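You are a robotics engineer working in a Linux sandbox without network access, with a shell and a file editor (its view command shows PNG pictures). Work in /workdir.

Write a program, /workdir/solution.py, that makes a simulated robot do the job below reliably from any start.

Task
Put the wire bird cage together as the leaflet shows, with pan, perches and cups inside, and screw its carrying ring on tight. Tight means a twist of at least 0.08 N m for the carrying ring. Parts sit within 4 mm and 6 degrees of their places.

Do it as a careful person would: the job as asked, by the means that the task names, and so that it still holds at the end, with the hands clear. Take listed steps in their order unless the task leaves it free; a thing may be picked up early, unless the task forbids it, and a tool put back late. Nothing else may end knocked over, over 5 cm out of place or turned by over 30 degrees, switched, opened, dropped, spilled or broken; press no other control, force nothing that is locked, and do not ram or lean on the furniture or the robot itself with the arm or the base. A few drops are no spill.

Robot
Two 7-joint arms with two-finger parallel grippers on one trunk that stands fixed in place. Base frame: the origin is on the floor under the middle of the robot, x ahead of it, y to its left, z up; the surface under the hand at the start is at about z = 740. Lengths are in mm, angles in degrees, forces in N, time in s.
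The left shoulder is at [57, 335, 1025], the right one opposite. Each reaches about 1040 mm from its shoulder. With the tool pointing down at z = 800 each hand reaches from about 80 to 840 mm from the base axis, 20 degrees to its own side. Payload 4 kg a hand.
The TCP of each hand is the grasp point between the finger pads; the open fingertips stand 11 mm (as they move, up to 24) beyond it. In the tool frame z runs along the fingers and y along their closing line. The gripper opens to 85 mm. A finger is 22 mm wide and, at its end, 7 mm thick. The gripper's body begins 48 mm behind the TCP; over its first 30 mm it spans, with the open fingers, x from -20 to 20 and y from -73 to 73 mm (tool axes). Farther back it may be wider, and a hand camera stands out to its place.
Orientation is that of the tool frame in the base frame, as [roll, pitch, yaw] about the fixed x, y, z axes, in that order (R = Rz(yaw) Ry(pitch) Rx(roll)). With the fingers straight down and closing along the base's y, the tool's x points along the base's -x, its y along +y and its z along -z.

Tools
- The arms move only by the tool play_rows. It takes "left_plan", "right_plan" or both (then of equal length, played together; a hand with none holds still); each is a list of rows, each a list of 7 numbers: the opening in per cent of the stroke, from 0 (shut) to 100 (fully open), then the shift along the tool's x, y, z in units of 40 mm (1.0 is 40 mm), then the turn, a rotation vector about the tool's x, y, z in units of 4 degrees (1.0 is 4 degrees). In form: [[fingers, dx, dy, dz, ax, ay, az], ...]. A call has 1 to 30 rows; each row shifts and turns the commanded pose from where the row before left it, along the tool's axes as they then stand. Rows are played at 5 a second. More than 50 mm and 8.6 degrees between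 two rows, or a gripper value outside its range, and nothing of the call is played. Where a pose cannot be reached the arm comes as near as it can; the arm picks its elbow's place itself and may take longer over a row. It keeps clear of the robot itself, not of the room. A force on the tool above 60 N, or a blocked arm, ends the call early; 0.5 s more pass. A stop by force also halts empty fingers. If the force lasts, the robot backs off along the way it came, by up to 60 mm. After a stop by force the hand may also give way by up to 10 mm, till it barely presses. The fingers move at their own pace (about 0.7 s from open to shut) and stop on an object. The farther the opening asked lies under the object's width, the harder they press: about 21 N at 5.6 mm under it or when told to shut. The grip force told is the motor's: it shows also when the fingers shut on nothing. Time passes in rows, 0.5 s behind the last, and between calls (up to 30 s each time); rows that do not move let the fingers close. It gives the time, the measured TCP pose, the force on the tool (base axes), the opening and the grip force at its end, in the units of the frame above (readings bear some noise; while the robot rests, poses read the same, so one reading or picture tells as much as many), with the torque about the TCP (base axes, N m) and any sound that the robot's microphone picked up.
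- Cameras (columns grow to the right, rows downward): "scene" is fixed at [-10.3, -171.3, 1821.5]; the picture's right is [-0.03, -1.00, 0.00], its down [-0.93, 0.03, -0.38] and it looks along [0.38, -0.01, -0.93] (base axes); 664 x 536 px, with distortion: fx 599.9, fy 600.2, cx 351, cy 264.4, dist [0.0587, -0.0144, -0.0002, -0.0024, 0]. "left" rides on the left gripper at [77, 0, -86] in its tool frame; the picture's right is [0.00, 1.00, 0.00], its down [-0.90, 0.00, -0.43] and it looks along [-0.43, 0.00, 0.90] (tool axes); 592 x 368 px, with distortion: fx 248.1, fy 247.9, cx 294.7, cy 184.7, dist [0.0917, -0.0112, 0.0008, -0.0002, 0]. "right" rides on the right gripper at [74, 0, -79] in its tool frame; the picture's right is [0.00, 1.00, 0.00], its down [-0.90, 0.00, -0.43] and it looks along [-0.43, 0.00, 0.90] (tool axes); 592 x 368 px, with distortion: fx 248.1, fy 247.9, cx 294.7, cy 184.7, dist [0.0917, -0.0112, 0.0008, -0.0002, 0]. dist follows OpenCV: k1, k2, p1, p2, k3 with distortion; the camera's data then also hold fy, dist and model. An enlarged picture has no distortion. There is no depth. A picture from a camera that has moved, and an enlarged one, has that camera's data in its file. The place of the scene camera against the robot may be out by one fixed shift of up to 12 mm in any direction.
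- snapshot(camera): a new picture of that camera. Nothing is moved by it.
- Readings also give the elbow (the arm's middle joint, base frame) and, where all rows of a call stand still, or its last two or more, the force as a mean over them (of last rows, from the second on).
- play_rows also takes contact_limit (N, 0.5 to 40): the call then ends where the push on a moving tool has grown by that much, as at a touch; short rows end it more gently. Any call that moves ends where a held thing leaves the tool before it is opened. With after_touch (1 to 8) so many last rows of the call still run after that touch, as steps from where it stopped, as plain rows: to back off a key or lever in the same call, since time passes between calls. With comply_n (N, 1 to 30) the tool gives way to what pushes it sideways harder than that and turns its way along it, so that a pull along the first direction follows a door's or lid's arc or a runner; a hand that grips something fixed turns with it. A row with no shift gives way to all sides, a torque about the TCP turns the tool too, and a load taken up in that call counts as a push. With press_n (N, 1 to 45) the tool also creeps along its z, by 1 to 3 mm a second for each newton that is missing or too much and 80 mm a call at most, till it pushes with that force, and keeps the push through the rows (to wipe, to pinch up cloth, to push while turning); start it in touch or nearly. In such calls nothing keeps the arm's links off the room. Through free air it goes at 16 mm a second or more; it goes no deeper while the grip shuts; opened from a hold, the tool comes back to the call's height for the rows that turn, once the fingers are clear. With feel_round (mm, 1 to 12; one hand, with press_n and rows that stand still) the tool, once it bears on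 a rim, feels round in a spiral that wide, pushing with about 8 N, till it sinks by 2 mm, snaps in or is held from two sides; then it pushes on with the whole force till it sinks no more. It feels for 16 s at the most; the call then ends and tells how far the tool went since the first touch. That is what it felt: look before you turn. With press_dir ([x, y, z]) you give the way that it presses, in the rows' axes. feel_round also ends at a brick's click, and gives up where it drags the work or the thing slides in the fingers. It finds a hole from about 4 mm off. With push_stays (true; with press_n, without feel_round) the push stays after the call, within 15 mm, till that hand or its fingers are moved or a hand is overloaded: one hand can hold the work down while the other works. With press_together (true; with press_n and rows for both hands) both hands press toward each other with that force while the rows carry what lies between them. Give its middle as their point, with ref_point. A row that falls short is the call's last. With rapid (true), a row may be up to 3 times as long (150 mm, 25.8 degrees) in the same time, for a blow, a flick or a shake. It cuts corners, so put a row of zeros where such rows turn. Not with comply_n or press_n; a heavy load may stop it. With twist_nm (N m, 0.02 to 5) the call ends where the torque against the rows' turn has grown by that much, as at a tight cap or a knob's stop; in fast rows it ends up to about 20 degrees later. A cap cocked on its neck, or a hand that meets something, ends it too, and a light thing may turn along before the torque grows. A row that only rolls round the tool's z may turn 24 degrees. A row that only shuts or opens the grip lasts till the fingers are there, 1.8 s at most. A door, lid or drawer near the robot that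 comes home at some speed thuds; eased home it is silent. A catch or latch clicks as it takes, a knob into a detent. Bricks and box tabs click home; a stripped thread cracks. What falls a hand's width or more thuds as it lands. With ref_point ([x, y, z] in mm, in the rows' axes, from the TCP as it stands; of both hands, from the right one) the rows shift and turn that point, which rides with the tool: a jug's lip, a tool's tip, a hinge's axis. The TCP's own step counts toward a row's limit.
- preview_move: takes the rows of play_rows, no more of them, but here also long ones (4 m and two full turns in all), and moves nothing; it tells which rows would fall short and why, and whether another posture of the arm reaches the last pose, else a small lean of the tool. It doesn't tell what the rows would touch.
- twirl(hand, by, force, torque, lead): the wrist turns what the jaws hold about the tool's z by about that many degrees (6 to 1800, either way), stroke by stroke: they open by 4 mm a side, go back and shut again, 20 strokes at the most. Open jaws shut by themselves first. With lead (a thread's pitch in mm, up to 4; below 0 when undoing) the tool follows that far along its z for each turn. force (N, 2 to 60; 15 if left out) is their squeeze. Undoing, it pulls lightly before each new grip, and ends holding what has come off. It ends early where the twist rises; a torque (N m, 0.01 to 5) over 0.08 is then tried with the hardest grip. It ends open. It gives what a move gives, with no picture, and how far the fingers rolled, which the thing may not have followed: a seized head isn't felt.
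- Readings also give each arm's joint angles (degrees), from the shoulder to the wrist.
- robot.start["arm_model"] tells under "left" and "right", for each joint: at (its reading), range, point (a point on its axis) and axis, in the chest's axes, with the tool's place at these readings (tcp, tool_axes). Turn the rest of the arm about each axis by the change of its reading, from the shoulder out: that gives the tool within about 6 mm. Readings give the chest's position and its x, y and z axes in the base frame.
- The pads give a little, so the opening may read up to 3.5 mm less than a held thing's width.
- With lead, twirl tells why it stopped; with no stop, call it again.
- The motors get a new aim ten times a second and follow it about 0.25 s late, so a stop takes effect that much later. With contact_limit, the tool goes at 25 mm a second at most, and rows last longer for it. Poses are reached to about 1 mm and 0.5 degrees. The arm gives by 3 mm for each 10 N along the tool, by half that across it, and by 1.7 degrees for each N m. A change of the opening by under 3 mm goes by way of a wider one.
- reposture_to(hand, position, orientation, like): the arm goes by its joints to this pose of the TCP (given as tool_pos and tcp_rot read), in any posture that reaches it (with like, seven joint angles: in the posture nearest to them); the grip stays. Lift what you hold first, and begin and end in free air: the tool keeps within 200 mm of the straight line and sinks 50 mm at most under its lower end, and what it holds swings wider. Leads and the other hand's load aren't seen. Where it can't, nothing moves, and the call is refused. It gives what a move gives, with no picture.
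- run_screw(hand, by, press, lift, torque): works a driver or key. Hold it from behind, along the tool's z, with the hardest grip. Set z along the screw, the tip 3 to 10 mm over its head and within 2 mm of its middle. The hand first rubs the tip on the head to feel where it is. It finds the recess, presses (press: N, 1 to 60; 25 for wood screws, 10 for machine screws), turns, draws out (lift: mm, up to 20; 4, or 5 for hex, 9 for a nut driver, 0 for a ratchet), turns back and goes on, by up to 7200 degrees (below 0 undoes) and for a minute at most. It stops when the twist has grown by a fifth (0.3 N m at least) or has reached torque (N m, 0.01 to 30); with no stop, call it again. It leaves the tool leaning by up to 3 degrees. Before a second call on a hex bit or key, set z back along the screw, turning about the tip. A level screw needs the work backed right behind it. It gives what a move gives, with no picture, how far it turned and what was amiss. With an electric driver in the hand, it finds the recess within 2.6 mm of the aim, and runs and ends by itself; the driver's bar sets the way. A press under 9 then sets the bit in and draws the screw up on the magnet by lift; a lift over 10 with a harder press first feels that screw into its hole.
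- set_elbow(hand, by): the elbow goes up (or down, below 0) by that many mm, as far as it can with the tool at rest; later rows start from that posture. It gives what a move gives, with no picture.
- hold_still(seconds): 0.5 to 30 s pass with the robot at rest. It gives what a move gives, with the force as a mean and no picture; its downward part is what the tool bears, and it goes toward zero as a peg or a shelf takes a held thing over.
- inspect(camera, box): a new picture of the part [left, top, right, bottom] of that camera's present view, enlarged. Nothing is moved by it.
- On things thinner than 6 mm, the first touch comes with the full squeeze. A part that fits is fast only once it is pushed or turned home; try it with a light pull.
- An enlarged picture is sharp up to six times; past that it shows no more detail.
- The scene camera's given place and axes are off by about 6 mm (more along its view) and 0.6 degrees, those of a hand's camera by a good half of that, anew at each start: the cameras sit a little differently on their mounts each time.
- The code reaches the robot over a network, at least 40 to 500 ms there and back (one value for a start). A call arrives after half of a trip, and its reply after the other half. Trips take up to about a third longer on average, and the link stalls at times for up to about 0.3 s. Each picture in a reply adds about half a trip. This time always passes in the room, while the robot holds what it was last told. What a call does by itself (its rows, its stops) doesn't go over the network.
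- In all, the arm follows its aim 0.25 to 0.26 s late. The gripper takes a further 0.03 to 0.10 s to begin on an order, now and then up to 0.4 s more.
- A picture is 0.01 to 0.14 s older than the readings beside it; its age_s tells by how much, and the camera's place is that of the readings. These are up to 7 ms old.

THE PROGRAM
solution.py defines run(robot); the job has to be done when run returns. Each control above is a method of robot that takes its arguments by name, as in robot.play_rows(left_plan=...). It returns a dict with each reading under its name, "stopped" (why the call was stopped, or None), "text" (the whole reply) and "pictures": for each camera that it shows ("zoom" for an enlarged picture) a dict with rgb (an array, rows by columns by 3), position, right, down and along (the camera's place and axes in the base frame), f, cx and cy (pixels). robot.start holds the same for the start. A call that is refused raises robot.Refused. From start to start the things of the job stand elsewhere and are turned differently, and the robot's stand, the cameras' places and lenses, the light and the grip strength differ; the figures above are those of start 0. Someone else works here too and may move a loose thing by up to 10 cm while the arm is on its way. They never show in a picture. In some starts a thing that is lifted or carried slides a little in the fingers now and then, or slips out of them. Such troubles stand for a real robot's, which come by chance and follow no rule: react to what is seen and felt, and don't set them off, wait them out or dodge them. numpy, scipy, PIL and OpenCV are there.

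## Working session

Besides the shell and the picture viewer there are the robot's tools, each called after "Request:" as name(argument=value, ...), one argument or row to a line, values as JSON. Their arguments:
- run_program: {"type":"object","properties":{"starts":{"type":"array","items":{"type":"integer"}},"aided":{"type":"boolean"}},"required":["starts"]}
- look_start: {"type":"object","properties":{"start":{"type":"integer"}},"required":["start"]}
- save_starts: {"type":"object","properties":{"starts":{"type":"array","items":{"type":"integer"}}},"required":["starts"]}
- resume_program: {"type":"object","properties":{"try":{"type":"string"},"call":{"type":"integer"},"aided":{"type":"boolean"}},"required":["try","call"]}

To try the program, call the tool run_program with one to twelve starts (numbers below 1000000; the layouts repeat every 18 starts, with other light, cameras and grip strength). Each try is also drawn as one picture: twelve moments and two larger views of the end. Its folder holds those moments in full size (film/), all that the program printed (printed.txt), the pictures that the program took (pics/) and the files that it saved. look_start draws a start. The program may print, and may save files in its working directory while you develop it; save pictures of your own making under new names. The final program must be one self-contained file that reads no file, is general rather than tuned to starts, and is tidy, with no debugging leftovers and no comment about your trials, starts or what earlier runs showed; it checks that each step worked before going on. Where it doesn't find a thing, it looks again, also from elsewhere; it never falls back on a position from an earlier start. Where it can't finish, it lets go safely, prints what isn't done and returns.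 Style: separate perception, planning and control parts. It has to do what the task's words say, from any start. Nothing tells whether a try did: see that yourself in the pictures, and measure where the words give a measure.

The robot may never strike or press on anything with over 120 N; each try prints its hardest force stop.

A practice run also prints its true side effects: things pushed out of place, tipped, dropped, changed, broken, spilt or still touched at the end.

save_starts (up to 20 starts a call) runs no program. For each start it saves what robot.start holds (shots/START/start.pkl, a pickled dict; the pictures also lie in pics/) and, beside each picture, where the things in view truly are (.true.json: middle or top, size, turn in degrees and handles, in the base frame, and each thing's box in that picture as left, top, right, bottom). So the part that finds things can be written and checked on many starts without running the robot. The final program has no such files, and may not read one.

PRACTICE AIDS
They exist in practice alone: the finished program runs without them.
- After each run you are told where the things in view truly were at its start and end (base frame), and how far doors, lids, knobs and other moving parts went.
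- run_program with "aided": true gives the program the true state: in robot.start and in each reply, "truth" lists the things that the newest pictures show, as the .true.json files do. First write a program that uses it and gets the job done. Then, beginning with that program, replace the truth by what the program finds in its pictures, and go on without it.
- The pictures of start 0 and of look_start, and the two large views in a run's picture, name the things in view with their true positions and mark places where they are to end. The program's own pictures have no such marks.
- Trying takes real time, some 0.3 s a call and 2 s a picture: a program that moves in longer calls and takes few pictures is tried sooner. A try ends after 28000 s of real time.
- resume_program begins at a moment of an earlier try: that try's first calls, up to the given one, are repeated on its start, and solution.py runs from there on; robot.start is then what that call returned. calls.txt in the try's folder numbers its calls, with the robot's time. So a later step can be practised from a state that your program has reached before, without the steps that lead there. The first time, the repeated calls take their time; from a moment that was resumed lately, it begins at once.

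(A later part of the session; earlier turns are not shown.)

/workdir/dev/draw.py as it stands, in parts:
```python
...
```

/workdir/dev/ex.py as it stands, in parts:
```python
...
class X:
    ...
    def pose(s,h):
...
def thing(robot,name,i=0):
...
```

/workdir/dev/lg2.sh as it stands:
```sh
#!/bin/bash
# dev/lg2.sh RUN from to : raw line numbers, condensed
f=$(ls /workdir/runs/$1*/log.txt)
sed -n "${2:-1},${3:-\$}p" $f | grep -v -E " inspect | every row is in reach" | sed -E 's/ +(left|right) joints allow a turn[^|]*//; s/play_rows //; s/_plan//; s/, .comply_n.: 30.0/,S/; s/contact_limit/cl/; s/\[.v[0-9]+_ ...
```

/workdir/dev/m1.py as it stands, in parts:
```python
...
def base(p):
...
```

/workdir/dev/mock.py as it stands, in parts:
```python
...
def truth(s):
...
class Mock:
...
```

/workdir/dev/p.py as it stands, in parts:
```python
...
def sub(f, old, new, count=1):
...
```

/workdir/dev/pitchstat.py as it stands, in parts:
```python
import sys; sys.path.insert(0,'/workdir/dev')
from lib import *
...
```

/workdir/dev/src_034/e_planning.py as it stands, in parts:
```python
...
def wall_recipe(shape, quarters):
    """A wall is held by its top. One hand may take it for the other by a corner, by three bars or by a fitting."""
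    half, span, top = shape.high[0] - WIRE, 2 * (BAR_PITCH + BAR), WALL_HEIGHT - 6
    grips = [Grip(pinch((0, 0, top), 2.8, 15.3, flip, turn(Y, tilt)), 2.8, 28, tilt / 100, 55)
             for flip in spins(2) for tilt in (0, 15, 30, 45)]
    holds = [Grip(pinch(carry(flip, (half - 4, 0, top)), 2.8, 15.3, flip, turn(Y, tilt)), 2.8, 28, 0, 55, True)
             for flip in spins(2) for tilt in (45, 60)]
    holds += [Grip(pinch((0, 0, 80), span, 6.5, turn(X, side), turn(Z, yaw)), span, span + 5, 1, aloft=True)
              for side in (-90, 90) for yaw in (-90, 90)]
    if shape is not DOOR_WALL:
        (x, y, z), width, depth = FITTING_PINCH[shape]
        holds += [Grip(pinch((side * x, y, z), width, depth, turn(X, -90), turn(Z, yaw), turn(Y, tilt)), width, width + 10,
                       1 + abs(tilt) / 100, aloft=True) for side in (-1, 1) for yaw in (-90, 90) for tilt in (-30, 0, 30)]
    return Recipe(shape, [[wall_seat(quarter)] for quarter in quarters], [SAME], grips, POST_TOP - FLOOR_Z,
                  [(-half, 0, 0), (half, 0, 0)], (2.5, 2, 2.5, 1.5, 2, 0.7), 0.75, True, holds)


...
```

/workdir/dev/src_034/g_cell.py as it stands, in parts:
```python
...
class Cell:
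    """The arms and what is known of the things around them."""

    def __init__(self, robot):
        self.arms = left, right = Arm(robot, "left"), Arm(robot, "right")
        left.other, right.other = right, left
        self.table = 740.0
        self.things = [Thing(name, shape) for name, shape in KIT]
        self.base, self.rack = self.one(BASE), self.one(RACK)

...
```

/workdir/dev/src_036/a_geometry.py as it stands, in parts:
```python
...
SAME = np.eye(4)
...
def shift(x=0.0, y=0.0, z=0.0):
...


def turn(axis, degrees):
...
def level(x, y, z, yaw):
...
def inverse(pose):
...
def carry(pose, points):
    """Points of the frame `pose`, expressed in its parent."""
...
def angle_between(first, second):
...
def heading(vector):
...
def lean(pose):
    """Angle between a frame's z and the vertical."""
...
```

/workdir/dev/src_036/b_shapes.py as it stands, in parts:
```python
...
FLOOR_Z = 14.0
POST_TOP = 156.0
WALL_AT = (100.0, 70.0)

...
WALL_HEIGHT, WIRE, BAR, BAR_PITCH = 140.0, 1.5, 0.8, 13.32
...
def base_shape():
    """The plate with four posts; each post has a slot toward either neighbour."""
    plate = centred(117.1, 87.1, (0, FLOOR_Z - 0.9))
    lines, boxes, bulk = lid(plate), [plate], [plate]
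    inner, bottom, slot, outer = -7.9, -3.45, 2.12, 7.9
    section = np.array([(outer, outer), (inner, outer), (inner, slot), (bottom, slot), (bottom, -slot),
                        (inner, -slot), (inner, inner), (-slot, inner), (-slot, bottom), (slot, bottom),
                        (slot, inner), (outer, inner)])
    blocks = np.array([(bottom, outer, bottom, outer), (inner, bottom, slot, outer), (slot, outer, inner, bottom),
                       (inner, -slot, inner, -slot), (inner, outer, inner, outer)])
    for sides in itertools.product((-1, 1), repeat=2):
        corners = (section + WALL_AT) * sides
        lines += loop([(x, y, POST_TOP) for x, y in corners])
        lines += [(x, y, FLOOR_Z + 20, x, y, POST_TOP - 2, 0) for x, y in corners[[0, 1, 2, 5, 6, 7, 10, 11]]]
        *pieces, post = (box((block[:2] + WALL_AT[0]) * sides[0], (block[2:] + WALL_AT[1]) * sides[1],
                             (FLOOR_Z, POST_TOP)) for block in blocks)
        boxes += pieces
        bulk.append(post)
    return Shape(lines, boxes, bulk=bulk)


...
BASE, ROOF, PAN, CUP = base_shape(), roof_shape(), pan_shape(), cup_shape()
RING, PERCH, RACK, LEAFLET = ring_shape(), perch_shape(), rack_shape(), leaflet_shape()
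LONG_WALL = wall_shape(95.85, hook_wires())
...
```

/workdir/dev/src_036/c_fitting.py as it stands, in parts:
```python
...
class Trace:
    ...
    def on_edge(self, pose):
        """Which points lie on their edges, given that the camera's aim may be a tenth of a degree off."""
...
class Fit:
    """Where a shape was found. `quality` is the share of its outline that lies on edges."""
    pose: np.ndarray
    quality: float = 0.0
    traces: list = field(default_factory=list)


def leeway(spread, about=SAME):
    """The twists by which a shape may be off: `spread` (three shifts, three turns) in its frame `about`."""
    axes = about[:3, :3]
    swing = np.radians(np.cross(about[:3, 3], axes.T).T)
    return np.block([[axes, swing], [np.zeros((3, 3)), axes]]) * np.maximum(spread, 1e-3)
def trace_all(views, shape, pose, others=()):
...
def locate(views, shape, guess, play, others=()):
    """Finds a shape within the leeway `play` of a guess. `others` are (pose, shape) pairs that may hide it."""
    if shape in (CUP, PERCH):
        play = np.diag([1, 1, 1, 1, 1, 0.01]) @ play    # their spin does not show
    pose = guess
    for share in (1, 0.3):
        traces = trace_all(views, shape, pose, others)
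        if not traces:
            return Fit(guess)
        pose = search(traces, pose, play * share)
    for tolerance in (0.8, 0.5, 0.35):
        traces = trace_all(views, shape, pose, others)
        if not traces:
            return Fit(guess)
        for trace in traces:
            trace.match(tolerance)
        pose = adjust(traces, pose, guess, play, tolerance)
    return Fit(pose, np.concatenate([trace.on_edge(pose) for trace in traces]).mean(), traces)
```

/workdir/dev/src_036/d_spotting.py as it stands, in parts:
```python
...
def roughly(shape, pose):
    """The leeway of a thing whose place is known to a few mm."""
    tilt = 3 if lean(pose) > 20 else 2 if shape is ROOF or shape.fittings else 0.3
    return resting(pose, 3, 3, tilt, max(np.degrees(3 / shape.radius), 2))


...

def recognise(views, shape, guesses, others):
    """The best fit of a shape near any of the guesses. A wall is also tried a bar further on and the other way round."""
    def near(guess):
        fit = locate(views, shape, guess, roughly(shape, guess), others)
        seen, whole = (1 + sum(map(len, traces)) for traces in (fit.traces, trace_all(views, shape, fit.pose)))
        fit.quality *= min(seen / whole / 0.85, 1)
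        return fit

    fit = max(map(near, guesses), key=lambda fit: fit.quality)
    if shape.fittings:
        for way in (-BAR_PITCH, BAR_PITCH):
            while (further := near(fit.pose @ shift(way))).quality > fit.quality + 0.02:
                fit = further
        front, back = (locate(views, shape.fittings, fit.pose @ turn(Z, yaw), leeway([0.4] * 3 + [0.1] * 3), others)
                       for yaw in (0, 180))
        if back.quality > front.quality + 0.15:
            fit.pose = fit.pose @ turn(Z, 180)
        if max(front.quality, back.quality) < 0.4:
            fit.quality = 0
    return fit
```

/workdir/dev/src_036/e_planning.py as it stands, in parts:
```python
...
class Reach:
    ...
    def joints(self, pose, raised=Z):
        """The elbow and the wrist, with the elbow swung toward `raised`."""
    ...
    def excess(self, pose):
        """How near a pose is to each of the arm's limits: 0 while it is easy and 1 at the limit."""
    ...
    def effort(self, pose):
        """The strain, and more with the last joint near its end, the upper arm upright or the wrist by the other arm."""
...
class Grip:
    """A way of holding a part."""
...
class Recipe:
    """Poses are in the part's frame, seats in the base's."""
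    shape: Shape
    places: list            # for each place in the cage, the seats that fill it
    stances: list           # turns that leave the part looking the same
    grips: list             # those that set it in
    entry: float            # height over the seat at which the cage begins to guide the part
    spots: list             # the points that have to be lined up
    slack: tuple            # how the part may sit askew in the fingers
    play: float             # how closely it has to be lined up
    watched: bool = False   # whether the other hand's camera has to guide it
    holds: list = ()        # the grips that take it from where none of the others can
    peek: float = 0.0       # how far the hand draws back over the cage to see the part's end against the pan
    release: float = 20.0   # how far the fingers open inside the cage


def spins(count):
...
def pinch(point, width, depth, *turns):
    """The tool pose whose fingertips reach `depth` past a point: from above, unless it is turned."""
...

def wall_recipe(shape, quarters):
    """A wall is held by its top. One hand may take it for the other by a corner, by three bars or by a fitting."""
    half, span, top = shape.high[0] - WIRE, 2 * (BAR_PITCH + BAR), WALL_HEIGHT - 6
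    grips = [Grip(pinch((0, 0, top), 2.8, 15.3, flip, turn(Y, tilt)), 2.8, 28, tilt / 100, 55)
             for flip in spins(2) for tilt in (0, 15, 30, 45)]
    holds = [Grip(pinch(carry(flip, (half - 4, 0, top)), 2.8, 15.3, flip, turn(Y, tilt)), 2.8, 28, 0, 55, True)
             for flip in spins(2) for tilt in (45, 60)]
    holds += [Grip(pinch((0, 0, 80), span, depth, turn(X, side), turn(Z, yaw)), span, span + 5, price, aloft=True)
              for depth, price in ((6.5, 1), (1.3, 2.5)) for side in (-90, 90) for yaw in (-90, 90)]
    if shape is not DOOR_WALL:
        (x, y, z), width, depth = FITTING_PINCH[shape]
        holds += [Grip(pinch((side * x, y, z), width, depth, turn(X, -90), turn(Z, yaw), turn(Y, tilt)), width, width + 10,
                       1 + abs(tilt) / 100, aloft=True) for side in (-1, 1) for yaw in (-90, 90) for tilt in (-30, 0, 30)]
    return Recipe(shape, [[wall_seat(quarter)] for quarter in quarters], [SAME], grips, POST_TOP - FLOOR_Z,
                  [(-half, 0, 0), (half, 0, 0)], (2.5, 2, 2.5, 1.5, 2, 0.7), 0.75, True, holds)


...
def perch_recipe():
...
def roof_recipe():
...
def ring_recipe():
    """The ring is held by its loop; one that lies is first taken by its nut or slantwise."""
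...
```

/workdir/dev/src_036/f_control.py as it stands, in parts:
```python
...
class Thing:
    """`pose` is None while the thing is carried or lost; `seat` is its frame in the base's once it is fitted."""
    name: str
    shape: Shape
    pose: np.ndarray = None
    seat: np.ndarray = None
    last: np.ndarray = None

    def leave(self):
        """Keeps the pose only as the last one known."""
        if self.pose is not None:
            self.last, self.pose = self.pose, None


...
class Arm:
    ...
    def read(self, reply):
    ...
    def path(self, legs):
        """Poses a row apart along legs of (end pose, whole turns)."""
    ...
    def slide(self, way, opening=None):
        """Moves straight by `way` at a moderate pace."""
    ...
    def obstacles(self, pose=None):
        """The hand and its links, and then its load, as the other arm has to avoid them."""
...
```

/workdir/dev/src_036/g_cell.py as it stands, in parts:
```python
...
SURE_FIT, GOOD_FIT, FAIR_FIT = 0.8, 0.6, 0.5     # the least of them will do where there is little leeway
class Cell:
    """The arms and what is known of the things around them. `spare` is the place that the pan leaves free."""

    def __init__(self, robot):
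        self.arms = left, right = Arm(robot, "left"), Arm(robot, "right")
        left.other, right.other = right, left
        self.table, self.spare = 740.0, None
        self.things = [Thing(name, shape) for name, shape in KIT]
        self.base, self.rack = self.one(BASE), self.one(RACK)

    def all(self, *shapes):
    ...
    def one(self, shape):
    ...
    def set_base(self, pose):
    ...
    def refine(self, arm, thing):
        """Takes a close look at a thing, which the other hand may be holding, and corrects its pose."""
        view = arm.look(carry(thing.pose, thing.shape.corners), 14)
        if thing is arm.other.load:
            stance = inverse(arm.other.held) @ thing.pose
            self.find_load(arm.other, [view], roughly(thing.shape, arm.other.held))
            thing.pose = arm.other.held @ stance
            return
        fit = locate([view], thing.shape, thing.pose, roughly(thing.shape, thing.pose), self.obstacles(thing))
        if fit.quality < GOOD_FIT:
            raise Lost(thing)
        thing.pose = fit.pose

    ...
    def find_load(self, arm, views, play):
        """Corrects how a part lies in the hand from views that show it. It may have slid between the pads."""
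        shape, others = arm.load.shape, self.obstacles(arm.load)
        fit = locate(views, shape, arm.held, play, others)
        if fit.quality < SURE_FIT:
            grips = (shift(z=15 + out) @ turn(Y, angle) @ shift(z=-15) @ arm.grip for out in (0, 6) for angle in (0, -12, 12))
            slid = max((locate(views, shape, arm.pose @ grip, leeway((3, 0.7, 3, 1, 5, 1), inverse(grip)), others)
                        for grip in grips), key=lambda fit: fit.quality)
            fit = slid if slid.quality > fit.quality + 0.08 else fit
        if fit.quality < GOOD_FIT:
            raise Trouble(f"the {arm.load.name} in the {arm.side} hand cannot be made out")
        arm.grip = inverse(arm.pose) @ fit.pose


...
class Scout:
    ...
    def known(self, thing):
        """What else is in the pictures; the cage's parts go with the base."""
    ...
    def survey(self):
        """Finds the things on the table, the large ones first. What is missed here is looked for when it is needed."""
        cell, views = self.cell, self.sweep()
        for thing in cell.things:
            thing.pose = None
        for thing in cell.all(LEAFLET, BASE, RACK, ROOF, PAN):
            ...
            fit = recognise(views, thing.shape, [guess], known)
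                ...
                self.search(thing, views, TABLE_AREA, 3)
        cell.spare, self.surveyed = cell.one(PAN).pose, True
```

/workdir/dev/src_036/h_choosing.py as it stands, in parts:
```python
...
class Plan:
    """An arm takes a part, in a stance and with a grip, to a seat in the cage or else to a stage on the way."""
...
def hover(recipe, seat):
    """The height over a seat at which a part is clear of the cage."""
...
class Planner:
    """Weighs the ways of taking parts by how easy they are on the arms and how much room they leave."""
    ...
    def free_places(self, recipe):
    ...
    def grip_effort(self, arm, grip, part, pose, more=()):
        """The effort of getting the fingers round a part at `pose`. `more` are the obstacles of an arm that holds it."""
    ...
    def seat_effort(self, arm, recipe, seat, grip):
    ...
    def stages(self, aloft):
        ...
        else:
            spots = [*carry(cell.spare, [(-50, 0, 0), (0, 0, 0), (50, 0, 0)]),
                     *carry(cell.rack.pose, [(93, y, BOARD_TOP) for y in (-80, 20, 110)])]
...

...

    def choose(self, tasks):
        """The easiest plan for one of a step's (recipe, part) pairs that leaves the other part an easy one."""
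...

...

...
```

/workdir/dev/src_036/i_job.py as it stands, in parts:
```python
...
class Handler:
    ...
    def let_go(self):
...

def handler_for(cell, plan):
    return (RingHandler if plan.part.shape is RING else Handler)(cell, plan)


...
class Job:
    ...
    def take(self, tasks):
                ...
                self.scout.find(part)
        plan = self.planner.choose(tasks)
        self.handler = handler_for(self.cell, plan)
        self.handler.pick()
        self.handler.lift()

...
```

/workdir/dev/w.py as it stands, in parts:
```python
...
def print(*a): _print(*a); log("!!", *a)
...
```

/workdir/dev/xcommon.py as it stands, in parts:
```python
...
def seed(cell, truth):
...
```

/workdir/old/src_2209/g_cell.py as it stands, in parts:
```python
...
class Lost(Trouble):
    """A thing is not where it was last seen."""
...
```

```bash
cd /workdir && python3 - <<'PYEOF'
import sys
sys.path.insert(0,'/workdir/dev')
from p import sub
sub('c_fitting', '''    traces: list = field(default_factory=list)

''', '''    traces: list = field(default_factory=list)

    def merit(self, points):
        """The quality, less where fewer than that many points of the outline are in view."""
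        return self.quality * min(sum(map(len, self.traces)) / max(points, 1), 1)

''')
sub('c_fitting', '''    return Fit(pose, np.concatenate([trace.on_edge(pose) for trace in traces]).mean(), traces)
''', '''    return Fit(pose, np.concatenate([trace.on_edge(pose) for trace in traces]).mean(), traces)


def count_bars(views, shape, fit, play, others):
    """Corrects the fit of a wall, which is nearly as good a bar or two further on: only the wall's ends tell."""
    def ends(fit):
        hits = [trace.on_edge(fit.pose)[abs(trace.points[:, 0]) > shape.high[0] - 10] for trace in fit.traces]
        return sum(map(np.sum, hits)) / (10 + sum(map(len, hits)))

    if shape.fittings is None or ends(fit) > 0.72:
        return fit
    further = max((locate(views, shape, fit.pose @ shift(bars * BAR_PITCH), play, others) for bars in (-1, 1, -2, 2)),
                  key=ends)
    return further if ends(further) > ends(fit) + 0.15 else fit
''')
sub('d_spotting', '''    """The leeway of a thing whose place is known to a few mm."""
    tilt = 3 if lean(pose) > 20 else 2 if shape is ROOF or shape.fittings else 0.3
''', '''    """The leeway of a resting thing whose place is known to a few mm."""
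    if shape.fittings and lean(pose) <= 20:
        return leeway((3, 3, 3, 2, 0.4, 2))
    tilt = 3 if lean(pose) > 20 else 2 if shape is ROOF else 0.3
''')
s=open('src/d_spotting.py').read()
i=s.index('def recognise(')
s=s[:i]+'''def recognise(views, shape, guesses, others):
    """The best fit of a shape near any of the guesses. A wall is also tried the other ways round."""
    def near(guess):
        play = roughly(shape, guess)
        fit = count_bars(views, shape, locate(views, shape, guess, play, others), play, others)
        fit.quality = fit.merit(0.85 * sum(map(len, trace_all(views, shape, fit.pose))))
        return fit

    fit = max(map(near, guesses), key=lambda fit: fit.quality)
    if shape.fittings:
        if lean(fit.pose) > 45:
            fit = max(fit, near(fit.pose @ shift(z=WALL_HEIGHT) @ turn(Y, 180)), key=lambda fit: fit.quality)
        front, back = (locate(views, shape.fittings, fit.pose @ turn(Z, yaw), leeway([0.4] * 3 + [0.1] * 3), others)
                       for yaw in (0, 180))
        if back.quality > front.quality + 0.15:
            fit.pose = fit.pose @ turn(Z, 180)
        if max(front.quality, back.quality) < 0.4:
            fit.quality = 0
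    return fit
'''
open('src/d_spotting.py','w').write(s)
sub('g_cell', '''            self.find_load(arm.other, [view], roughly(thing.shape, arm.other.held))
''', '''            self.find_load(arm.other, [view], leeway((3, 3, 3, 2, 2, 2)))
''')
sub('g_cell', '''        fit = locate([view], thing.shape, thing.pose, roughly(thing.shape, thing.pose), self.obstacles(thing))
        if fit.quality < GOOD_FIT:''', '''        play, others = roughly(thing.shape, thing.pose), self.obstacles(thing)
        fit = count_bars([view], thing.shape, locate([view], thing.shape, thing.pose, play, others), play, others)
        if fit.quality < GOOD_FIT:''')
sub('g_cell', '''        if fit.quality < SURE_FIT:
            grips = (shift(z=15 + out) @ turn(Y, angle) @ shift(z=-15) @ arm.grip for out in (0, 6) for angle in (0, -12, 12))
            slid = max((locate(views, shape, arm.pose @ grip, leeway((3, 0.7, 3, 1, 5, 1), inverse(grip)), others)
                        for grip in grips), key=lambda fit: fit.quality)
            fit = slid if slid.quality > fit.quality + 0.08 else fit
''', '''        if fit.quality < SURE_FIT:
            points = sum(map(len, fit.traces))
            grips = (shift(z=15 + out) @ turn(Y, angle) @ shift(z=-15) @ arm.grip for out in (0, 6) for angle in (0, -12, 12))
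            slid = max((locate(views, shape, arm.pose @ grip, leeway((3, 0.7, 3, 1, 5, 1), inverse(grip)), others)
                        for grip in grips), key=lambda other: other.merit(0.9 * points))
            fit = slid if slid.merit(0.9 * points) > fit.quality + 0.08 else fit
        fit = count_bars(views, shape, fit, play, others)
''')
sub('e_planning', '''    holds += [Grip(pinch((0, 0, 80), span, depth, turn(X, side), turn(Z, yaw)), span, span + 5, price, aloft=True)
              for depth, price in ((6.5, 1), (1.3, 2.5)) for side in (-90, 90) for yaw in (-90, 90)]''','''    holds += [Grip(pinch((0, 0, 80), span, 6.5, turn(X, side), turn(Z, yaw)), span, span + 5, 1, aloft=True)
              for side in (-90, 90) for yaw in (-90, 90)]''')
PYEOF
cat src/a_geometry.py | sed -n 1,89p; W=200 dev/lg2.sh 036_start128 | grep -A12 "## plan ringed" | head -32
```

```text
import contextlib
import itertools
from collections import Counter
from dataclasses import dataclass, field
from functools import cached_property, lru_cache

import cv2
import numpy as np
from scipy.sparse.csgraph import dijkstra
from scipy.spatial.transform import Rotation


# ----------------------------------------------------------------------------
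# Rigid frames (4 x 4 matrices; mm and degrees)
# ----------------------------------------------------------------------------

X, Y, Z = np.eye(3)
SAME = np.eye(4)


def frame(axes=np.eye(3), origin=(0, 0, 0)):
    result = np.eye(4)
    result[:3, :3] = axes
    result[:3, 3] = origin
    return result


def shift(x=0.0, y=0.0, z=0.0):
    return frame(origin=(x, y, z))


def turn(axis, degrees):
    return frame(Rotation.from_rotvec(np.multiply(axis, degrees), degrees=True).as_matrix())


def level(x, y, z, yaw):
    return shift(x, y, z) @ turn(Z, yaw)


def inverse(pose):
    return frame(pose[:3, :3].T, -pose[:3, :3].T @ pose[:3, 3])


def carry(pose, points):
    """Points of the frame `pose`, expressed in its parent."""
    return np.asarray(points, float) @ pose[:3, :3].T + pose[:3, 3]


def from_twist(twist):
    """The frame for three shifts and a rotation vector."""
    return frame(Rotation.from_rotvec(twist[3:], degrees=True).as_matrix(), twist[:3])


def to_twist(pose):
    return np.r_[pose[:3, 3], Rotation.from_matrix(pose[:3, :3]).as_rotvec(degrees=True)]


def apart(first, second):
    """Distance and angle between two frames."""
    twist = to_twist(inverse(first) @ second)
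    return np.linalg.norm(twist[:3]), np.linalg.norm(twist[3:])


def unit(vectors):
    vectors = np.asarray(vectors, float)
    return vectors / np.maximum(np.linalg.norm(vectors, axis=-1, keepdims=True), 1e-9)


def angle_between(first, second):
    return np.degrees(np.arccos(np.clip((unit(first) * unit(second)).sum(-1), -1, 1)))


def heading(vector):
    return np.degrees(np.arctan2(vector[1], vector[0]))


def lean(pose):
    """Angle between a frame's z and the vertical."""
    return angle_between(pose[:3, 2], Z)


def levelled(pose):
    return level(*pose[:3, 3], heading(pose[:3, 0]))


def wrapped(degrees, period=360):
    return (degrees + period / 2) % period - period / 2


## plan ringed wall left grip H8 cost 6.16 from [220.43  10.61 743.31] yaw 85.35 lean 90.02 to [ 380.   -200.    980.75] yaw 0.00 lean 0.00
>> pick cpu 79
183 317.9 {left: 30}  l [292.6, 3.3, 850.5] [179.9, -0.3, 175.4] F[0.4, 0.7, 0.2] gap 32.5
184 319.0 {left: 2}  l [299.6, 4.3, 822.9] [-180.0, -0.2, 175.4] F[0.8, -0.1, 0.5] gap 32.5
  fit 83 RINGED_WALL q=0.97 n=600 [220.25  10.69 744.35] yaw 85.40 lean 90.25 moved [ 0.06  1.04 -0.19  0.23  0.05 -0.35] c185l
186 320.9 {left: 4,S}  l [300.2, 4.0, 794.3] [179.9, -0.2, 175.4] F[0.3, -0.1, 0.0] gap 32.5
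187 322.7 {left: 5,S, cl: 4}  l [300.6, 4.2, 766.6] [-180.0, -0.2, 175.4] F[0.0, -0.7, -0.3] gap 32.5
188 324.4 {left: 5, press_n: 2.5}  l [300.0, 4.7, 763.3] [-180.0, -0.1, 175.4] F[-0.8, 0.4, 3.3] gap 32.5
189 326.1 {left: 1}  l [300.9, 5.4, 765.7] [-180.0, 0.0, 175.4] F[-0.6, 4.0, 9.3] gap 0.2
!! Setback: the ringed wall is not between the fingers.
>> recover cpu 81
190 328.2 {left: 1}  l [300.7, 5.6, 766.0] [-179.9, 0.1, 175.4] F[0.0, -0.9, -0.2] gap 32.8
191 330.1 {left: 6,S}  l [300.6, 5.5, 851.6] [-179.9, -0.1, 175.4] F[-0.6, -0.1, -0.4] gap 32.8
--
## plan ringed wall right grip H8 cost 7.22 from [220.34  11.98 743.22] yaw 85.43 lean 90.04 to [380.   200.   860.75] yaw 150.00 lean 30.00
>> pick cpu 88
207 356.8 {left: 15}  l [480.6, 499.9, 1138.6] [179.9, 0.3, 0.1] F[1.2, 0.1, 0.3] gap 85.1
209 363.8 {right: 28}  r [300.0, 4.8, 823.8] [179.9, -0.2, 175.4] F[-0.5, -0.2, -0.2] gap 33.3
  fit 98 RINGED_WALL q=0.96 n=600 [220.64  12.42 744.27] yaw 85.44 lean 90.13 moved [ 0.46  1.05  0.27  0.09  0.01 -0.2 ] c210r
211 365.7 {right: 4,S}  r [299.9, 5.2, 794.5] [179.9, -0.1, 175.5] F[0.2, 0.0, 0.4] gap 33.3
212 366.6 {right: 1,S}  r [300.4, 6.3, 794.6] [179.9, -0.1, 175.5] F[-0.1, 0.3, 0.1] gap 33.3
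213 368.4 {right: 5,S, cl: 4}  r [300.1, 6.3, 766.3] [179.9, -0.1, 175.5] F[-0.2, -0.5, 0.4] gap 33.3
214 370.1 {right: 5, press_n: 2.5}  r [300.9, 6.4, 763.2] [180.0, 0.0, 175.5] F[0.2, 0.0, 3.3] gap 33.7
215 371.5 {right: 1}  r [300.3, 6.6, 766.0] [-179.9, -0.1, 175.5] F[-0.6, -1.1, 1.2] gap 0.0 STOP r1 the held thing left the tool; the commanded pose is now the measured one| stopped in row 1 (right h
!! Setback: the ringed wall is not between the fingers.
>> recover cpu 88
216 372.8 {right: 1}  r [300.5, 6.7, 765.9] [-179.9, 0.0, 175.5] F[-0.4, -0.9, -0.2] gap 32.7
--
## plan ringed wall left grip H8 cost 6.42 from [220.4   13.45 742.79] yaw 85.46 lean 90.17 to [ 380.   -200.    980.75] yaw 0.00 lean 0.00
>> pick cpu 96
233 406.3 {left: 14}  l [300.3, 4.6, 824.1] [179.8, -0.4, 175.4] F[0.6, -0.3, 0.5] gap 32.8
  fit 113 RINGED_WALL q=0.96 n=600 [220.69  13.18 744.55] yaw 85.48 lean 90.26 moved [-0.24  1.76  0.3   0.09  0.01 -0.57] c234l
```

```bash
cd /workdir && cat dev/t6.py; grep "##\|!!" runs/036_start125/log.txt | cut -c1-170 | head -32
```

```text
import mock; from mock import *
import lib, traceback
lib.locate=locate; lib.say=lib.log=log
Arm.calibrate=lambda self: True
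def _grasp(self, part, width, _g=Arm.grasp):
    self.robot.width=width; _g(self, part, width)
Arm.grasp=_grasp
def _feel(self, way, force, _f=Arm.feel):
    if force==2.5: _f(self, way*28/40, force); return True
    return _f(self, way, force)
Arm.feel=_feel
def _half(self, _h=RingHandler.half_turn):
    self.n=getattr(self,'n',0)+1; _h(self); return self.n>2
RingHandler.half_turn=_half
def _take(self,tasks,_t=Job.take):
    t0=time.time(); _t(self,tasks); p=self.handler.plan
    out.append(f"{p.part.name.split()[0][:4]}:{p.arm.side[0]}{p.recipe.grips.index(p.grip) if p.grip in p.recipe.grips else 'H%d'%p.recipe.holds.index(p.grip)}/{p.cost:.1f}")
Job.take=_take
def _ho(self,_h=Job.hand_over):
    _h(self); p=self.handler.plan; out.append(f"->{p.arm.side[0]}{p.recipe.grips.index(p.grip) if p.grip in p.recipe.grips else -p.recipe.holds.index(p.grip)}/{p.cost:.1f}")
Job.hand_over=_ho
def _find(self,thing): thing.pose=thing.last; out.append('[find]')
Scout.find=_find
lib.print=lambda *a: out.append('['+' '.join(map(str,a))+']')

import warnings; warnings.simplefilter('ignore')
# the base is moved by up to 100 mm before the first part goes in
for n in map(int,sys.argv[1:]):
  rng=np.random.default_rng(n)
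  for bearing in rng.uniform(0,90)+np.arange(0,360,90):
    t0=time.time(); r=Mock(n); out=[]
    def _survey(self):
        cell=self.cell
        seed(cell,truth(n)); self.surveyed=True; self.cell.spare=self.cell.one(PAN).pose
        for t in cell.things:
            if t.pose is None: t.pose={LEAFLET:level(800,-150,740,-90),RING:level(420,-720,740,30)}[t.shape]
        b=cell.base.pose; others=[(p,s) for p,s in cell.obstacles(cell.base)]
        for d in range(100,-1,-10):
            p=shift(d*np.cos(np.radians(bearing)),d*np.sin(np.radians(bearing)))@b
            if carry(p,BASE.corners)[:,0].min()>220 and clearance(carry(p,BASE.skin),others,-np.inf)>3 and all(BASE.distance(carry(inverse(p)@q,s.skin))>3 for q,s in others): break
        out.append(f'b{bearing:.0f} d{d} {p[:2,3].round()}')
        cell.set_base(p)
        if d<40: raise KeyError
    Scout.survey=_survey
    try: run(r)
    except KeyError: continue
    except Exception: traceback.print_exc()
    print(n,' '.join(out),f't={r.t:.0f}',flush=True)
## calibrated True
## calibrated True
## thing leaflet [ 874.35 -121.72  735.  ] yaw -87.32 lean 0.00
## thing base [ 567.84 -164.55  740.67] yaw 92.39 lean 0.10
## thing rack [516.51 124.08 740.75] yaw -88.22 lean 0.17
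## thing door wall [400.96 154.7  751.82] yaw -88.22 lean 4.47
## thing ringed wall [475.58 156.92 751.59] yaw -88.28 lean 5.87
## thing long wall [570.74 159.37 752.15] yaw -88.35 lean 4.38
## thing long wall [640.57 161.27 752.33] yaw -88.52 lean 4.38
## thing perch [440.23  49.11 764.75] yaw -88.40 lean 90.47
## thing perch [441.48   5.99 764.77] yaw -88.38 lean 90.42
## thing roof [ 599.69 -445.35  750.67] yaw 89.91 lean 0.08
## thing pan [ 428.2  -435.78  748.92] yaw 89.98 lean 1.08
## thing cup [ 403.69 -248.78  741.81] yaw -10.84 lean 0.39
## thing cup [ 622.72 -664.31  741.43] yaw 5.04 lean 0.19
## thing carrying ring [ 432.38 -649.04  742.21] yaw 143.48 lean 0.20
## plan pan right grip 1 cost 0.89 from [ 428.2  -435.78  748.92] yaw 89.98 lean 1.08 to [ 0.  0. 14.] yaw 0.00 lean 0.00
!! Setback: the base is not where it was.
## landed [ 0.16 -1.22 -0.5  -0.12  0.23 -0.03] [-1.1  0.2  3.9]
## centre 0.99 [-0.4  -1.68 -0.  ]
## centre 0.96 [-0.74  0.73  0.  ]
## check pan 0.99 [-0.22 -0.68 -0.06  0.07  0.21 -0.03]
## DONE call 115 t 207.1 real 420
## plan long wall right grip 3 cost 1.05 from [570.74 159.37 752.15] yaw -88.35 lean 4.38 to [ 0. 70. 14.] yaw 180.00 lean 0.00
## landed [-0.41 -0.61  0.32 -0.49  0.04 -0.34] [ 0.3 -0.6  3.6]
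## check long wall 0.84 [ 0.35 -0.13  0.23 -0.42 -0.01 -0.11]
## DONE call 148 t 262.1 real 500
!! Setback: the long wall lies where no hand can take it to its place.
!! Setback: the long wall lies where no hand can take it to its place.
!! Setback: the long wall lies where no hand can take it to its place.
!! Setback: the long wall lies where no hand can take it to its place.
!! Setback: the long wall lies where no hand can take it to its place.
```

```bash
cd /workdir/dev && cat mock.py | head -90; cat > q1.py <<'PYEOF'
import mock; from mock import *
import lib
r=Mock(17); cell=Cell(r); seed(cell,truth(17)); pl=Planner(cell)
for a in cell.arms: print(a.side,a.reach.shoulder,a.reach.upper,a.reach.fore,a.reach.hand)
for bx in (620,640,661,680):
    cell.set_base(level(bx,-194,741,93))
    rec=wall_recipe(LONG_WALL,(0,2))
    arm=cell.arms[1]
    seat=rec.places[0][0]
    print(bx,'wall',(cell.base.pose@seat)[:3,3].round(),[round(pl.seat_effort(arm,rec,seat,g),1) for g in rec.grips])
    p=shift(z=hover(rec,seat))@cell.base.pose@seat@rec.grips[0].pose
    print('   ',p[:3,3].round(),arm.reach.excess(p).round(2), np.linalg.norm(arm.reach.joints(p)[1]-arm.reach.shoulder))
PYEOF
python3 q1.py
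```

```text
# ideal robot for testing the planning alone
from lib import *
import copy
SHAPE_NAMES={}; _count={'call':0}
VERB=False
def log(*a):
    if VERB: print(*a)
say=log
class Spy: pass
exec(open('/workdir/dev/xcommon.py').read())
def truth(s):
    seen={}
    for c in ['scene','right','left']:
        for t in json.load(open(f'/workdir/shots/{s}/pics/000_{c}.true.json'))['things']: seen[(t['name'],tuple(t['centre']))]=t
    return list(seen.values())
class Mock:
    class Refused(Exception): pass
    def __init__(s,n):
        s.start=pickle.load(open(f'/workdir/shots/{n}/start.pkl','rb')); s.d={k:v for k,v in s.start.items() if k.startswith(('left','right'))}
        s.T={h:frame(Rotation.from_euler('xyz',s.d[h+'_tcp_rot'],degrees=True).as_matrix(),s.d[h+'_tool_pos']) for h in('left','right')}
        ch=frame(np.array(s.start['chest axes']).T,s.start['chest position']); s.R={h:Reach(s.start['arm_model'][h],ch) for h in s.T}
        s.width=0; s.t=0; s.calls=0; s.worst=0
    def play_rows(s,left_plan=None,right_plan=None,**k):
        h='left' if left_plan else 'right'; rows=left_plan or right_plan; s.calls+=1
        for r in rows:
            s.T[h]=s.T[h]@from_twist(np.array(r[1:])*[40,40,40,4,4,4]); s.t+=.2
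            assert np.linalg.norm(r[1:4])*40<=50 and np.linalg.norm(r[4:])*4<=(8.6 if abs(r[4])+abs(r[5])>1e-6 else 24),r
        s.t+=.6
        if 'press_n' in k: s.T[h]=shift(z=-1)@s.T[h]
        s.d[h+'_tool_pos']=s.T[h][:3,3]; s.d[h+'_tcp_rot']=Rotation.from_matrix(s.T[h][:3,:3]).as_euler('xyz',degrees=True)
        s.d[h+'_elbow']=s.R[h].joints(s.T[h])[0];  s.d[h+"_joint angles"]=[0]*6+[s.R[h].roll(s.T[h])]; s.d[h+'_finger_gap']=rows[-1][0]*.85 if rows[-1][0]>0 else s.width
        return dict(s.d,stopped=None,text='')
    def inspect(s,camera,box):
        s.t+=.3; s.calls+=1
        return dict(pictures={'zoom':dict(rgb=np.zeros((368,592,3),np.uint8),f=248,cx=296,cy=184)})
def locate(views,shape,guess,play,others=()): return Fit(guess,1.0)
def _prev(s,left_plan=None,right_plan=None):
    rows=left_plan or right_plan; assert 1<=len(rows)<=30; s.calls+=1; s.t+=.3
    return dict(text='every row is in reach',stopped=None)
Mock.preview_move=_prev
Mock.set_elbow=lambda s,hand,by: dict(s.d,stopped=None,text='')
def _rep(s,hand,position,orientation,like):
    s.T[hand]=frame(Rotation.from_euler('xyz',orientation,degrees=True).as_matrix(),position)
    return s.play_rows(**{hand+'_plan':[[s.d[hand+'_finger_gap']/.85,0,0,0,0,0,0]]})
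Mock.reposture_to=_rep
def _still(s,seconds):
    s.nw=getattr(s,'nw',0)+1; s.t+=seconds
    return dict(s.d,stopped=None,text='',left_wrist_force=[0,0,-1.3*(s.nw%2==0)],right_wrist_force=[0,0,-1.3*(s.nw%2==0)])
Mock.hold_still=_still
left [  58.33  335.08 1024.8 ] 420.8363772122537 314.381353695252 309.5000646203588
right [  57.87 -335.02 1024.8 ] 420.8160841200936 314.45099089025877 309.50016155087246
620 wall [ 690. -190.  755.] [np.float64(inf), np.float64(inf), np.float64(inf), np.float64(inf), np.float64(inf), np.float64(inf), np.float64(0.9), np.float64(0.6)]
    [ 690. -190. 1062.] [1.2  0.   1.25 0.   0.  ] 735.2313099086633
640 wall [ 710. -190.  755.] [np.float64(inf), np.float64(inf), np.float64(inf), np.float64(inf), np.float64(inf), np.float64(inf), np.float64(inf), np.float64(1.1)]
    [ 710. -190. 1062.] [1.39 0.   1.25 0.   0.  ] 752.4935891868593
661 wall [ 731. -190.  755.] [np.float64(inf), np.float64(inf), np.float64(inf), np.float64(inf), np.float64(inf), np.float64(inf), np.float64(inf), np.float64(inf)]
    [ 731. -190. 1062.] [1.59 0.   1.21 0.   0.  ] 770.7614420814655
680 wall [ 750. -190.  755.] [np.float64(inf), np.float64(inf), np.float64(inf), np.float64(inf), np.float64(inf), np.float64(inf), np.float64(inf), np.float64(inf)]
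    [ 750. -190. 1062.] [1.77 0.   1.17 0.   0.  ] 787.406913331314
```

```bash
cd /workdir/dev && cat > q2.py <<'PYEOF'
import mock; from mock import *
import lib
def worst(pl,cell):
    out=[]
    for rec in (wall_recipe(LONG_WALL,range(4)),perch_recipe(),roof_recipe(),ring_recipe()):
        out.append(max(min(pl.seat_effort(a,rec,s,g) for a in cell.arms for s in place[:6] for g in rec.grips) for place in rec.places))
    return np.round(out,1)
for n in range(18):
    r=Mock(n); cell=Cell(r); seed(cell,truth(n)); pl=Planner(cell); b=cell.base.pose
    row=[str(worst(pl,cell))]
    for d in ((100,0),(60,0),(-80,0),(0,-100)):
        cell.set_base(shift(*d)@b); row.append(str(worst(pl,cell)))
    print(n,b[:2,3].round(),round(heading(b[:3,0])),*row,flush=True)
PYEOF
timeout 500 python3 q2.py
```

```text
0 [ 468. -182.] -94 [0. 0. 0. 0.] [0. 0. 0. 0.] [0. 0. 0. 0.] [0.2 0.  0.  0.1] [0. 0. 0. 0.]
1 [ 532. -153.] -174 [0.1 0.  0.  0. ] [inf 0.3 0.2 0.4] [0.7 0.  0.  0.1] [0. 0. 0. 0.] [0.1 0.  0.  0. ]
2 [449. -84.] -91 [0. 0. 0. 0.] [0. 0. 0. 0.] [0. 0. 0. 0.] [0.2 0.  0.  0. ] [0. 0. 0. 0.]
3 [ 395. -168.] -164 [0.1 0.  0.  0. ] [0. 0. 0. 0.] [0. 0. 0. 0.] [0.3 0.2 0.  0.1] [0.2 0.1 0.1 0.2]
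4 [ 543. -194.] -175 [0.1 0.  0.  0. ] [inf 0.3 0.2 0.4] [1.1 0.  0.  0.1] [0. 0. 0. 0.] [0.4 0.  0.  0. ]
5 [579. -27.] 179 [0.2 0.3 0.2 0.4] [inf inf inf inf] [inf inf  1. inf] [0. 0. 0. 0.] [0.2 0.  0.  0. ]
6 [ 349. -173.] -105 [0.4 0.1 0.1 0.2] [0.1 0.  0.  0. ] [0.2 0.  0.  0. ] [1.1 0.7 0.2 0.4] [0.4 0.2 0.3 0.3]
7 [ 380. -169.] -163 [0.1 0.  0.  0.1] [0. 0. 0. 0.] [0. 0. 0. 0.] [0.4 0.4 0.  0. ] [0.3 0.1 0.2 0.2]
8 [ 463. -165.] 169 [0. 0. 0. 0.] [0. 0. 0. 0.] [0. 0. 0. 0.] [0.2 0.  0.  0.1] [0. 0. 0. 0.]
9 [ 540. -184.] 83 [0. 0. 0. 0.] [0.4 0.1 0.2 0.4] [0.  0.  0.  0.1] [0. 0. 0. 0.] [0. 0. 0. 0.]
10 [ 383. -172.] 101 [0.2 0.  0.  0.1] [0. 0. 0. 0.] [0. 0. 0. 0.] [0.4 0.2 0.  0.1] [0.2 0.  0.1 0.2]
11 [ 481. -165.] 32 [0. 0. 0. 0.] [0.3 0.  0.  0. ] [0.1 0.  0.  0. ] [0. 0. 0. 0.] [0.1 0.  0.  0. ]
12 [ 404. -102.] -170 [0. 0. 0. 0.] [0. 0. 0. 0.] [0. 0. 0. 0.] [0.2 0.  0.  0. ] [0.1 0.  0.  0.1]
13 [ 376. -190.] -179 [0.2 0.  0.1 0.1] [0. 0. 0. 0.] [0. 0. 0. 0.] [0.5 0.5 0.1 0.2] [0.2 0.2 0.2 0.2]
14 [ 369. -164.] -23 [0.3 0.  0.1 0.1] [0. 0. 0. 0.] [0.1 0.  0.  0. ] [0.6 0.  0.  0. ] [0.4 0.2 0.2 0.4]
15 [443. -68.] -84 [0. 0. 0. 0.] [0. 0. 0. 0.] [0. 0. 0. 0.] [0.1 0.  0.  0. ] [0. 0. 0. 0.]
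16 [ 461. -170.] -90 [0. 0. 0. 0.] [0. 0. 0. 0.] [0. 0. 0. 0.] [0.2 0.  0.  0.1] [0. 0. 0. 0.]
17 [ 568. -165.] -88 [0. 0. 0. 0.] [inf 0.4 0.6 0.9] [0.6 0.  0.1 0.3] [0. 0. 0. 0.] [0.1 0.  0.  0. ]
```

```bash
cd /workdir && python3 - <<'PYEOF'
import sys
sys.path.insert(0,'/workdir/dev')
from p import sub
sub('h_choosing', '''carry(cell.spare, [(-50''', '''carry(cell.one(PAN).first, [(-50''')
sub('g_cell', '''    """The arms and what is known of the things around them. `spare` is the place that the pan leaves free."""''','''    """The arms and what is known of the things around them."""''')
sub('g_cell', '''        self.table, self.spare = 740.0, None
''','''        self.table = 740.0
''')
sub('g_cell', '''        cell.spare, self.surveyed = cell.one(PAN).pose, True
''','''            thing.first = thing.pose
        self.surveyed = True
''')
sub('f_control', '''    """`pose` is None while the thing is carried or lost; `seat` is its frame in the base's once it is fitted."""''',
'''    """`pose` is None while the thing is carried or lost; `seat` is its frame in the base's once it is fitted.

    `first` and `last` are the earliest and the latest pose known.
    """''')
sub('f_control', '''    last: np.ndarray = None
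''', '''    first: np.ndarray = None
    last: np.ndarray = None
''')
sub('e_planning', '''def wall_recipe(shape, quarters):''', '''def base_recipe():
    """The base is held only to be dragged, by the top of a post."""
    holds = [Grip(pinch((*np.multiply(WALL_AT, sides), POST_TOP), POST_WIDTH, 25, spin), POST_WIDTH, 44)
             for sides in itertools.product((-1, 1), repeat=2) for spin in spins(4)]
    return Recipe(BASE, holds=holds)


def wall_recipe(shape, quarters):''')
sub('e_planning', '''    places: list            # for each place in the cage, the seats that fill it
    stances: list           # turns that leave the part looking the same
    grips: list             # those that set it in
    entry: float            # height over the seat at which the cage begins to guide the part
    spots: list             # the points that have to be lined up
    slack: tuple            # how the part may sit askew in the fingers
    play: float             # how closely it has to be lined up
''', '''    places: list = ()       # for each place in the cage, the seats that fill it
    stances: list = ()      # turns that leave the part looking the same
    grips: list = ()        # those that set it in
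    entry: float = 0.0      # height over the seat at which the cage begins to guide the part
    spots: list = ()        # the points that have to be lined up
    slack: tuple = ()       # how the part may sit askew in the fingers
    play: float = 1.0       # how closely it has to be lined up
''')
sub('b_shapes', '''POST_TOP = 156.0
''', '''POST_TOP, POST_WIDTH = 156.0, 15.8
''')
sub('b_shapes', '''    inner, bottom, slot, outer = -7.9, -3.45, 2.12, 7.9
''', '''    inner, bottom, slot, outer = -POST_WIDTH / 2, -3.45, 2.12, POST_WIDTH / 2
''')
sub('h_choosing', '''    def choose(self, tasks):''', '''    def haul(self):
        """A plan that drags the base back if it has been moved to where a wall is hard to set in, or else None."""
        cell, base, walls, recipe = self.cell, self.cell.base, wall_recipe(LONG_WALL, range(4)), base_recipe()
        way = (base.first - base.pose)[:3, 3] * (1, 1, 0)
        if np.linalg.norm(way) < 25 or all(
                any(self.seat_effort(arm, walls, seat, grip) < 0.6 for arm in cell.arms for grip in walls.grips)
                for seat, in self.free_places(walls)):
            return None
        stage = shift(*way) @ base.pose

        def cost(arm, grip):
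            trailing = angle_between((base.pose @ grip.pose - base.pose)[:3, 3] * (1, 1, 0), way) / 90
            return self.grip_effort(arm, grip, base, base.pose) + arm.reach.effort(stage @ grip.pose) + trailing

        plan = min((Plan(cost(arm, grip), recipe, base, arm, SAME, grip, stage=stage)
                    for arm in cell.arms for grip in recipe.holds), key=cost_of)
        return plan if np.isfinite(plan.cost) else None

    def choose(self, tasks):''')
sub('i_job', '''def handler_for(cell, plan):
    return (RingHandler if plan.part.shape is RING else Handler)(cell, plan)
''', '''class BaseHandler(Handler):
    """Drags the base over the table instead of lifting it."""

    def lift(self):
        try:
            self.arm.slide((self.plan.stage - self.arm.held)[:3, 3])
        finally:
            self.part.pose = self.arm.held
            self.let_go()
        raise Lost(self.part, "had to be drawn back within reach")


def handler_for(cell, plan):
    return {RING: RingHandler, BASE: BaseHandler}.get(plan.part.shape, Handler)(cell, plan)
''')
sub('i_job', '''        plan = self.planner.choose(tasks)
        self.handler = handler_for(self.cell, plan)
''', '''        self.handler = handler_for(self.cell, self.planner.haul() or self.planner.choose(tasks))
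''')
PYEOF
sed -n '/def survey/,$p' src/g_cell.py
sed -i 's/self.cell.spare=self.cell.one(PAN).pose/[setattr(t,"first",t.pose) for t in self.cell.things]/' dev/t3.py dev/t6.py
sed -i 's/^def _find(self,thing): thing.pose=thing.last; /def _find(self,thing): (self.cell.set_base(thing.last) if thing.shape is BASE else setattr(thing,"pose",thing.last)); /' dev/t3.py dev/t6.py
sed 's/for bearing in rng.uniform(0,90)+np.arange(0,360,90)/for bearing in (-20,15)/' dev/t6.py > dev/t7.py
cd dev; export OMP_NUM_THREADS=1 OPENBLAS_NUM_THREADS=1
(timeout 500 python3 t7.py 1 4 > /tmp/a.txt 2>&1 & timeout 500 python3 t7.py 5 17 > /tmp/b.txt 2>&1; wait); cat /tmp/a.txt /tmp/b.txt
```

```text
    def survey(self):
        """Finds the things on the table, the large ones first. What is missed here is looked for when it is needed."""
        cell, views = self.cell, self.sweep()
        for thing in cell.things:
            thing.pose = None
        for thing in cell.all(LEAFLET, BASE, RACK, ROOF, PAN):
            known, area = self.known(thing), BACKGROUND if thing.shape is LEAFLET else TABLE_AREA
            guess = spot(views, thing.shape, area, self.heights(), known)[0]
            fit = recognise(views, thing.shape, [guess], known)
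            if thing.shape is LEAFLET:
                thing.pose = guess
            elif not self.accept(thing, fit) and not self.search(thing, views, area, 2):
                self.find(thing)
            if thing is cell.base:
                cell.table = thing.pose[2, 3]
            if thing is cell.rack:
                self.take_stock()
        for thing in cell.things:
            if thing.pose is None and thing.shape is not PERCH:
                self.search(thing, views, TABLE_AREA, 3)
            thing.first = thing.pose
        self.surveyed = True
1 b-20 d40 [ 570. -167.] pan:r1/1.1 long:l2/0.8 long:l7/2.0 door:r1/0.6 ring:l3/2.0 perc:r0/1.5 perc:r0/1.5 cup:r0/0.2 cup:r0/0.4 roof:r6/0.2 carr:r0/0.2 t=439
1 b15 d40 [ 571. -143.] pan:r1/1.1 long:l2/0.8 long:l7/1.7 door:r1/0.6 ring:l3/1.9 perc:r0/1.5 perc:r0/1.5 cup:r0/0.3 cup:r0/0.5 roof:r7/0.2 carr:r0/0.2 t=445
4 b-20 d50 [ 590. -211.] [Setback: the base had to be drawn back within reach.] [find] pan:r0/1.4 long:l2/0.9 long:r1/3.8 ring:r1/0.7 door:r0/1.2 perc:r0/1.5 perc:r0/1.5 cup:r0/0.2 cup:rH3/1.6 cup:r0/0.0 roof:r2/0.1 carr:r0/0.1 t=481
4 b15 d40 [ 582. -184.] pan:r1/1.3 long:r1/0.9 long:lH3/1.0 ->r4/0.3 door:r0/0.4 ring:l3/2.3 perc:r0/1.5 perc:r0/1.5 cup:r0/0.4 cup:rH3/1.9 cup:r0/0.3 roof:r8/0.1 carr:r0/0.1 t=484
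17 b-20 d100 [ 662. -199.] [Setback: the base had to be drawn back within reach.] [find] pan:r0/0.9 long:l6/0.8 long:l3/3.3 door:r4/0.8 ring:l2/0.8 perc:r0/1.4 perc:r0/1.6 cup:r0/0.2 cup:r0/0.4 roof:r1/0.1 carr:r0/0.1 t=469
17 b15 d100 [ 665. -139.] [Setback: the base had to be drawn back within reach.] [find] pan:r0/0.9 long:l6/0.8 long:l3/3.3 door:r4/0.8 ring:l2/0.8 perc:r0/1.4 perc:r0/1.6 cup:r0/0.2 cup:r0/0.4 roof:r6/0.1 carr:r0/0.1 t=466
```

```bash
cd /workdir && W=200 dev/lg2.sh 036_start129 860 900 | grep -v "  fit"; echo; grep -n "!!" runs/036_start13[147]/log.txt runs/036_start127/log.txt runs/034_start98/log.txt runs/034_start104/log.txt | cut -c1-120
```

```text
!! Setback: the long wall does not go in.
>> recover cpu 168
431 806.9 {right: 3,S}  r [420.0, -235.3, 1065.3] [179.6, -14.7, -164.1] F[-0.4, 0.5, -0.5] gap 2.8
>> set_in cpu 168
433 808.2 {right: 2}  r [420.5, -236.1, 1062.3] [-179.1, -15.5, -165.3] F[-0.7, 0.4, -0.2] gap 2.8
435 809.9 {left: 1}  l [473.5, -76.3, 1064.5] [179.9, 29.4, 72.1] F[-0.2, 0.3, -0.1] gap 85.2
437 813.2 {right: 2,S}  r [418.1, -234.9, 1050.9] [-179.4, -14.9, -164.9] F[-3.6, -1.4, 6.7] gap 2.8
!! Setback: the right hand has met something.
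!! Giving up because the right hand has met something. Not fitted: door wall, ringed wall, long wall, perch, perch, roof, cup, cup, carrying ring.
>> stand_down cpu 171
439 817.4 {left: 16}  l [476.3, 500.2, 1145.7] [179.9, 0.0, 0.5] F[-0.3, 0.0, -0.3] gap 85.2
440 818.8 {right: 3,S}  r [419.1, -235.4, 1067.7] [-179.4, -14.9, -164.7] F[0.6, -0.8, -0.5] gap 2.8
>> put_down  cpu 171
442 828.0 {right: 30}  r [463.8, 75.4, 1126.9] [-172.4, -9.9, 60.1] F[0.3, 0.5, -1.4] gap 2.8
443 831.3 {right: 13}  r [482.9, 174.9, 934.4] [-179.9, -14.5, 90.5] F[-0.3, -0.1, -2.2] gap 2.8
444 832.4 {right: 2,S}  r [483.4, 174.0, 926.9] [179.9, -14.8, 90.5] F[-0.9, -1.7, 6.5] gap 2.8
445 833.4 {right: 1,S}  r [482.0, 173.6, 926.5] [179.6, -15.0, 90.5] F[0.8, -3.0, 12.4] gap 2.8
446 835.1 {right: 5,S}  r [480.3, 174.0, 961.8] [-179.9, -14.5, 90.5] F[-1.0, 0.8, -1.3] gap 2.8
448 842.0 {right: 23}  r [479.2, -501.9, 1138.2] [-179.9, 0.4, -0.2] F[0.0, 0.6, -0.5] gap 2.8

runs/036_start131/log.txt:567:!! Setback: the roof is not where it was.
runs/036_start134/log.txt:540:!! Setback: the cup is not between the fingers.
runs/036_start137/log.txt:446:!! Setback: the perch has slipped out of the fingers.
runs/036_start127/log.txt:184:!! Setback: the pan has slid in the fingers.
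runs/034_start98/log.txt:146:!! Setback: the pan cannot be got at.
runs/034_start98/log.txt:601:!! Setback: the roof is not where it was.
runs/034_start104/log.txt:458:!! Setback: the cup is not between the fingers.
```

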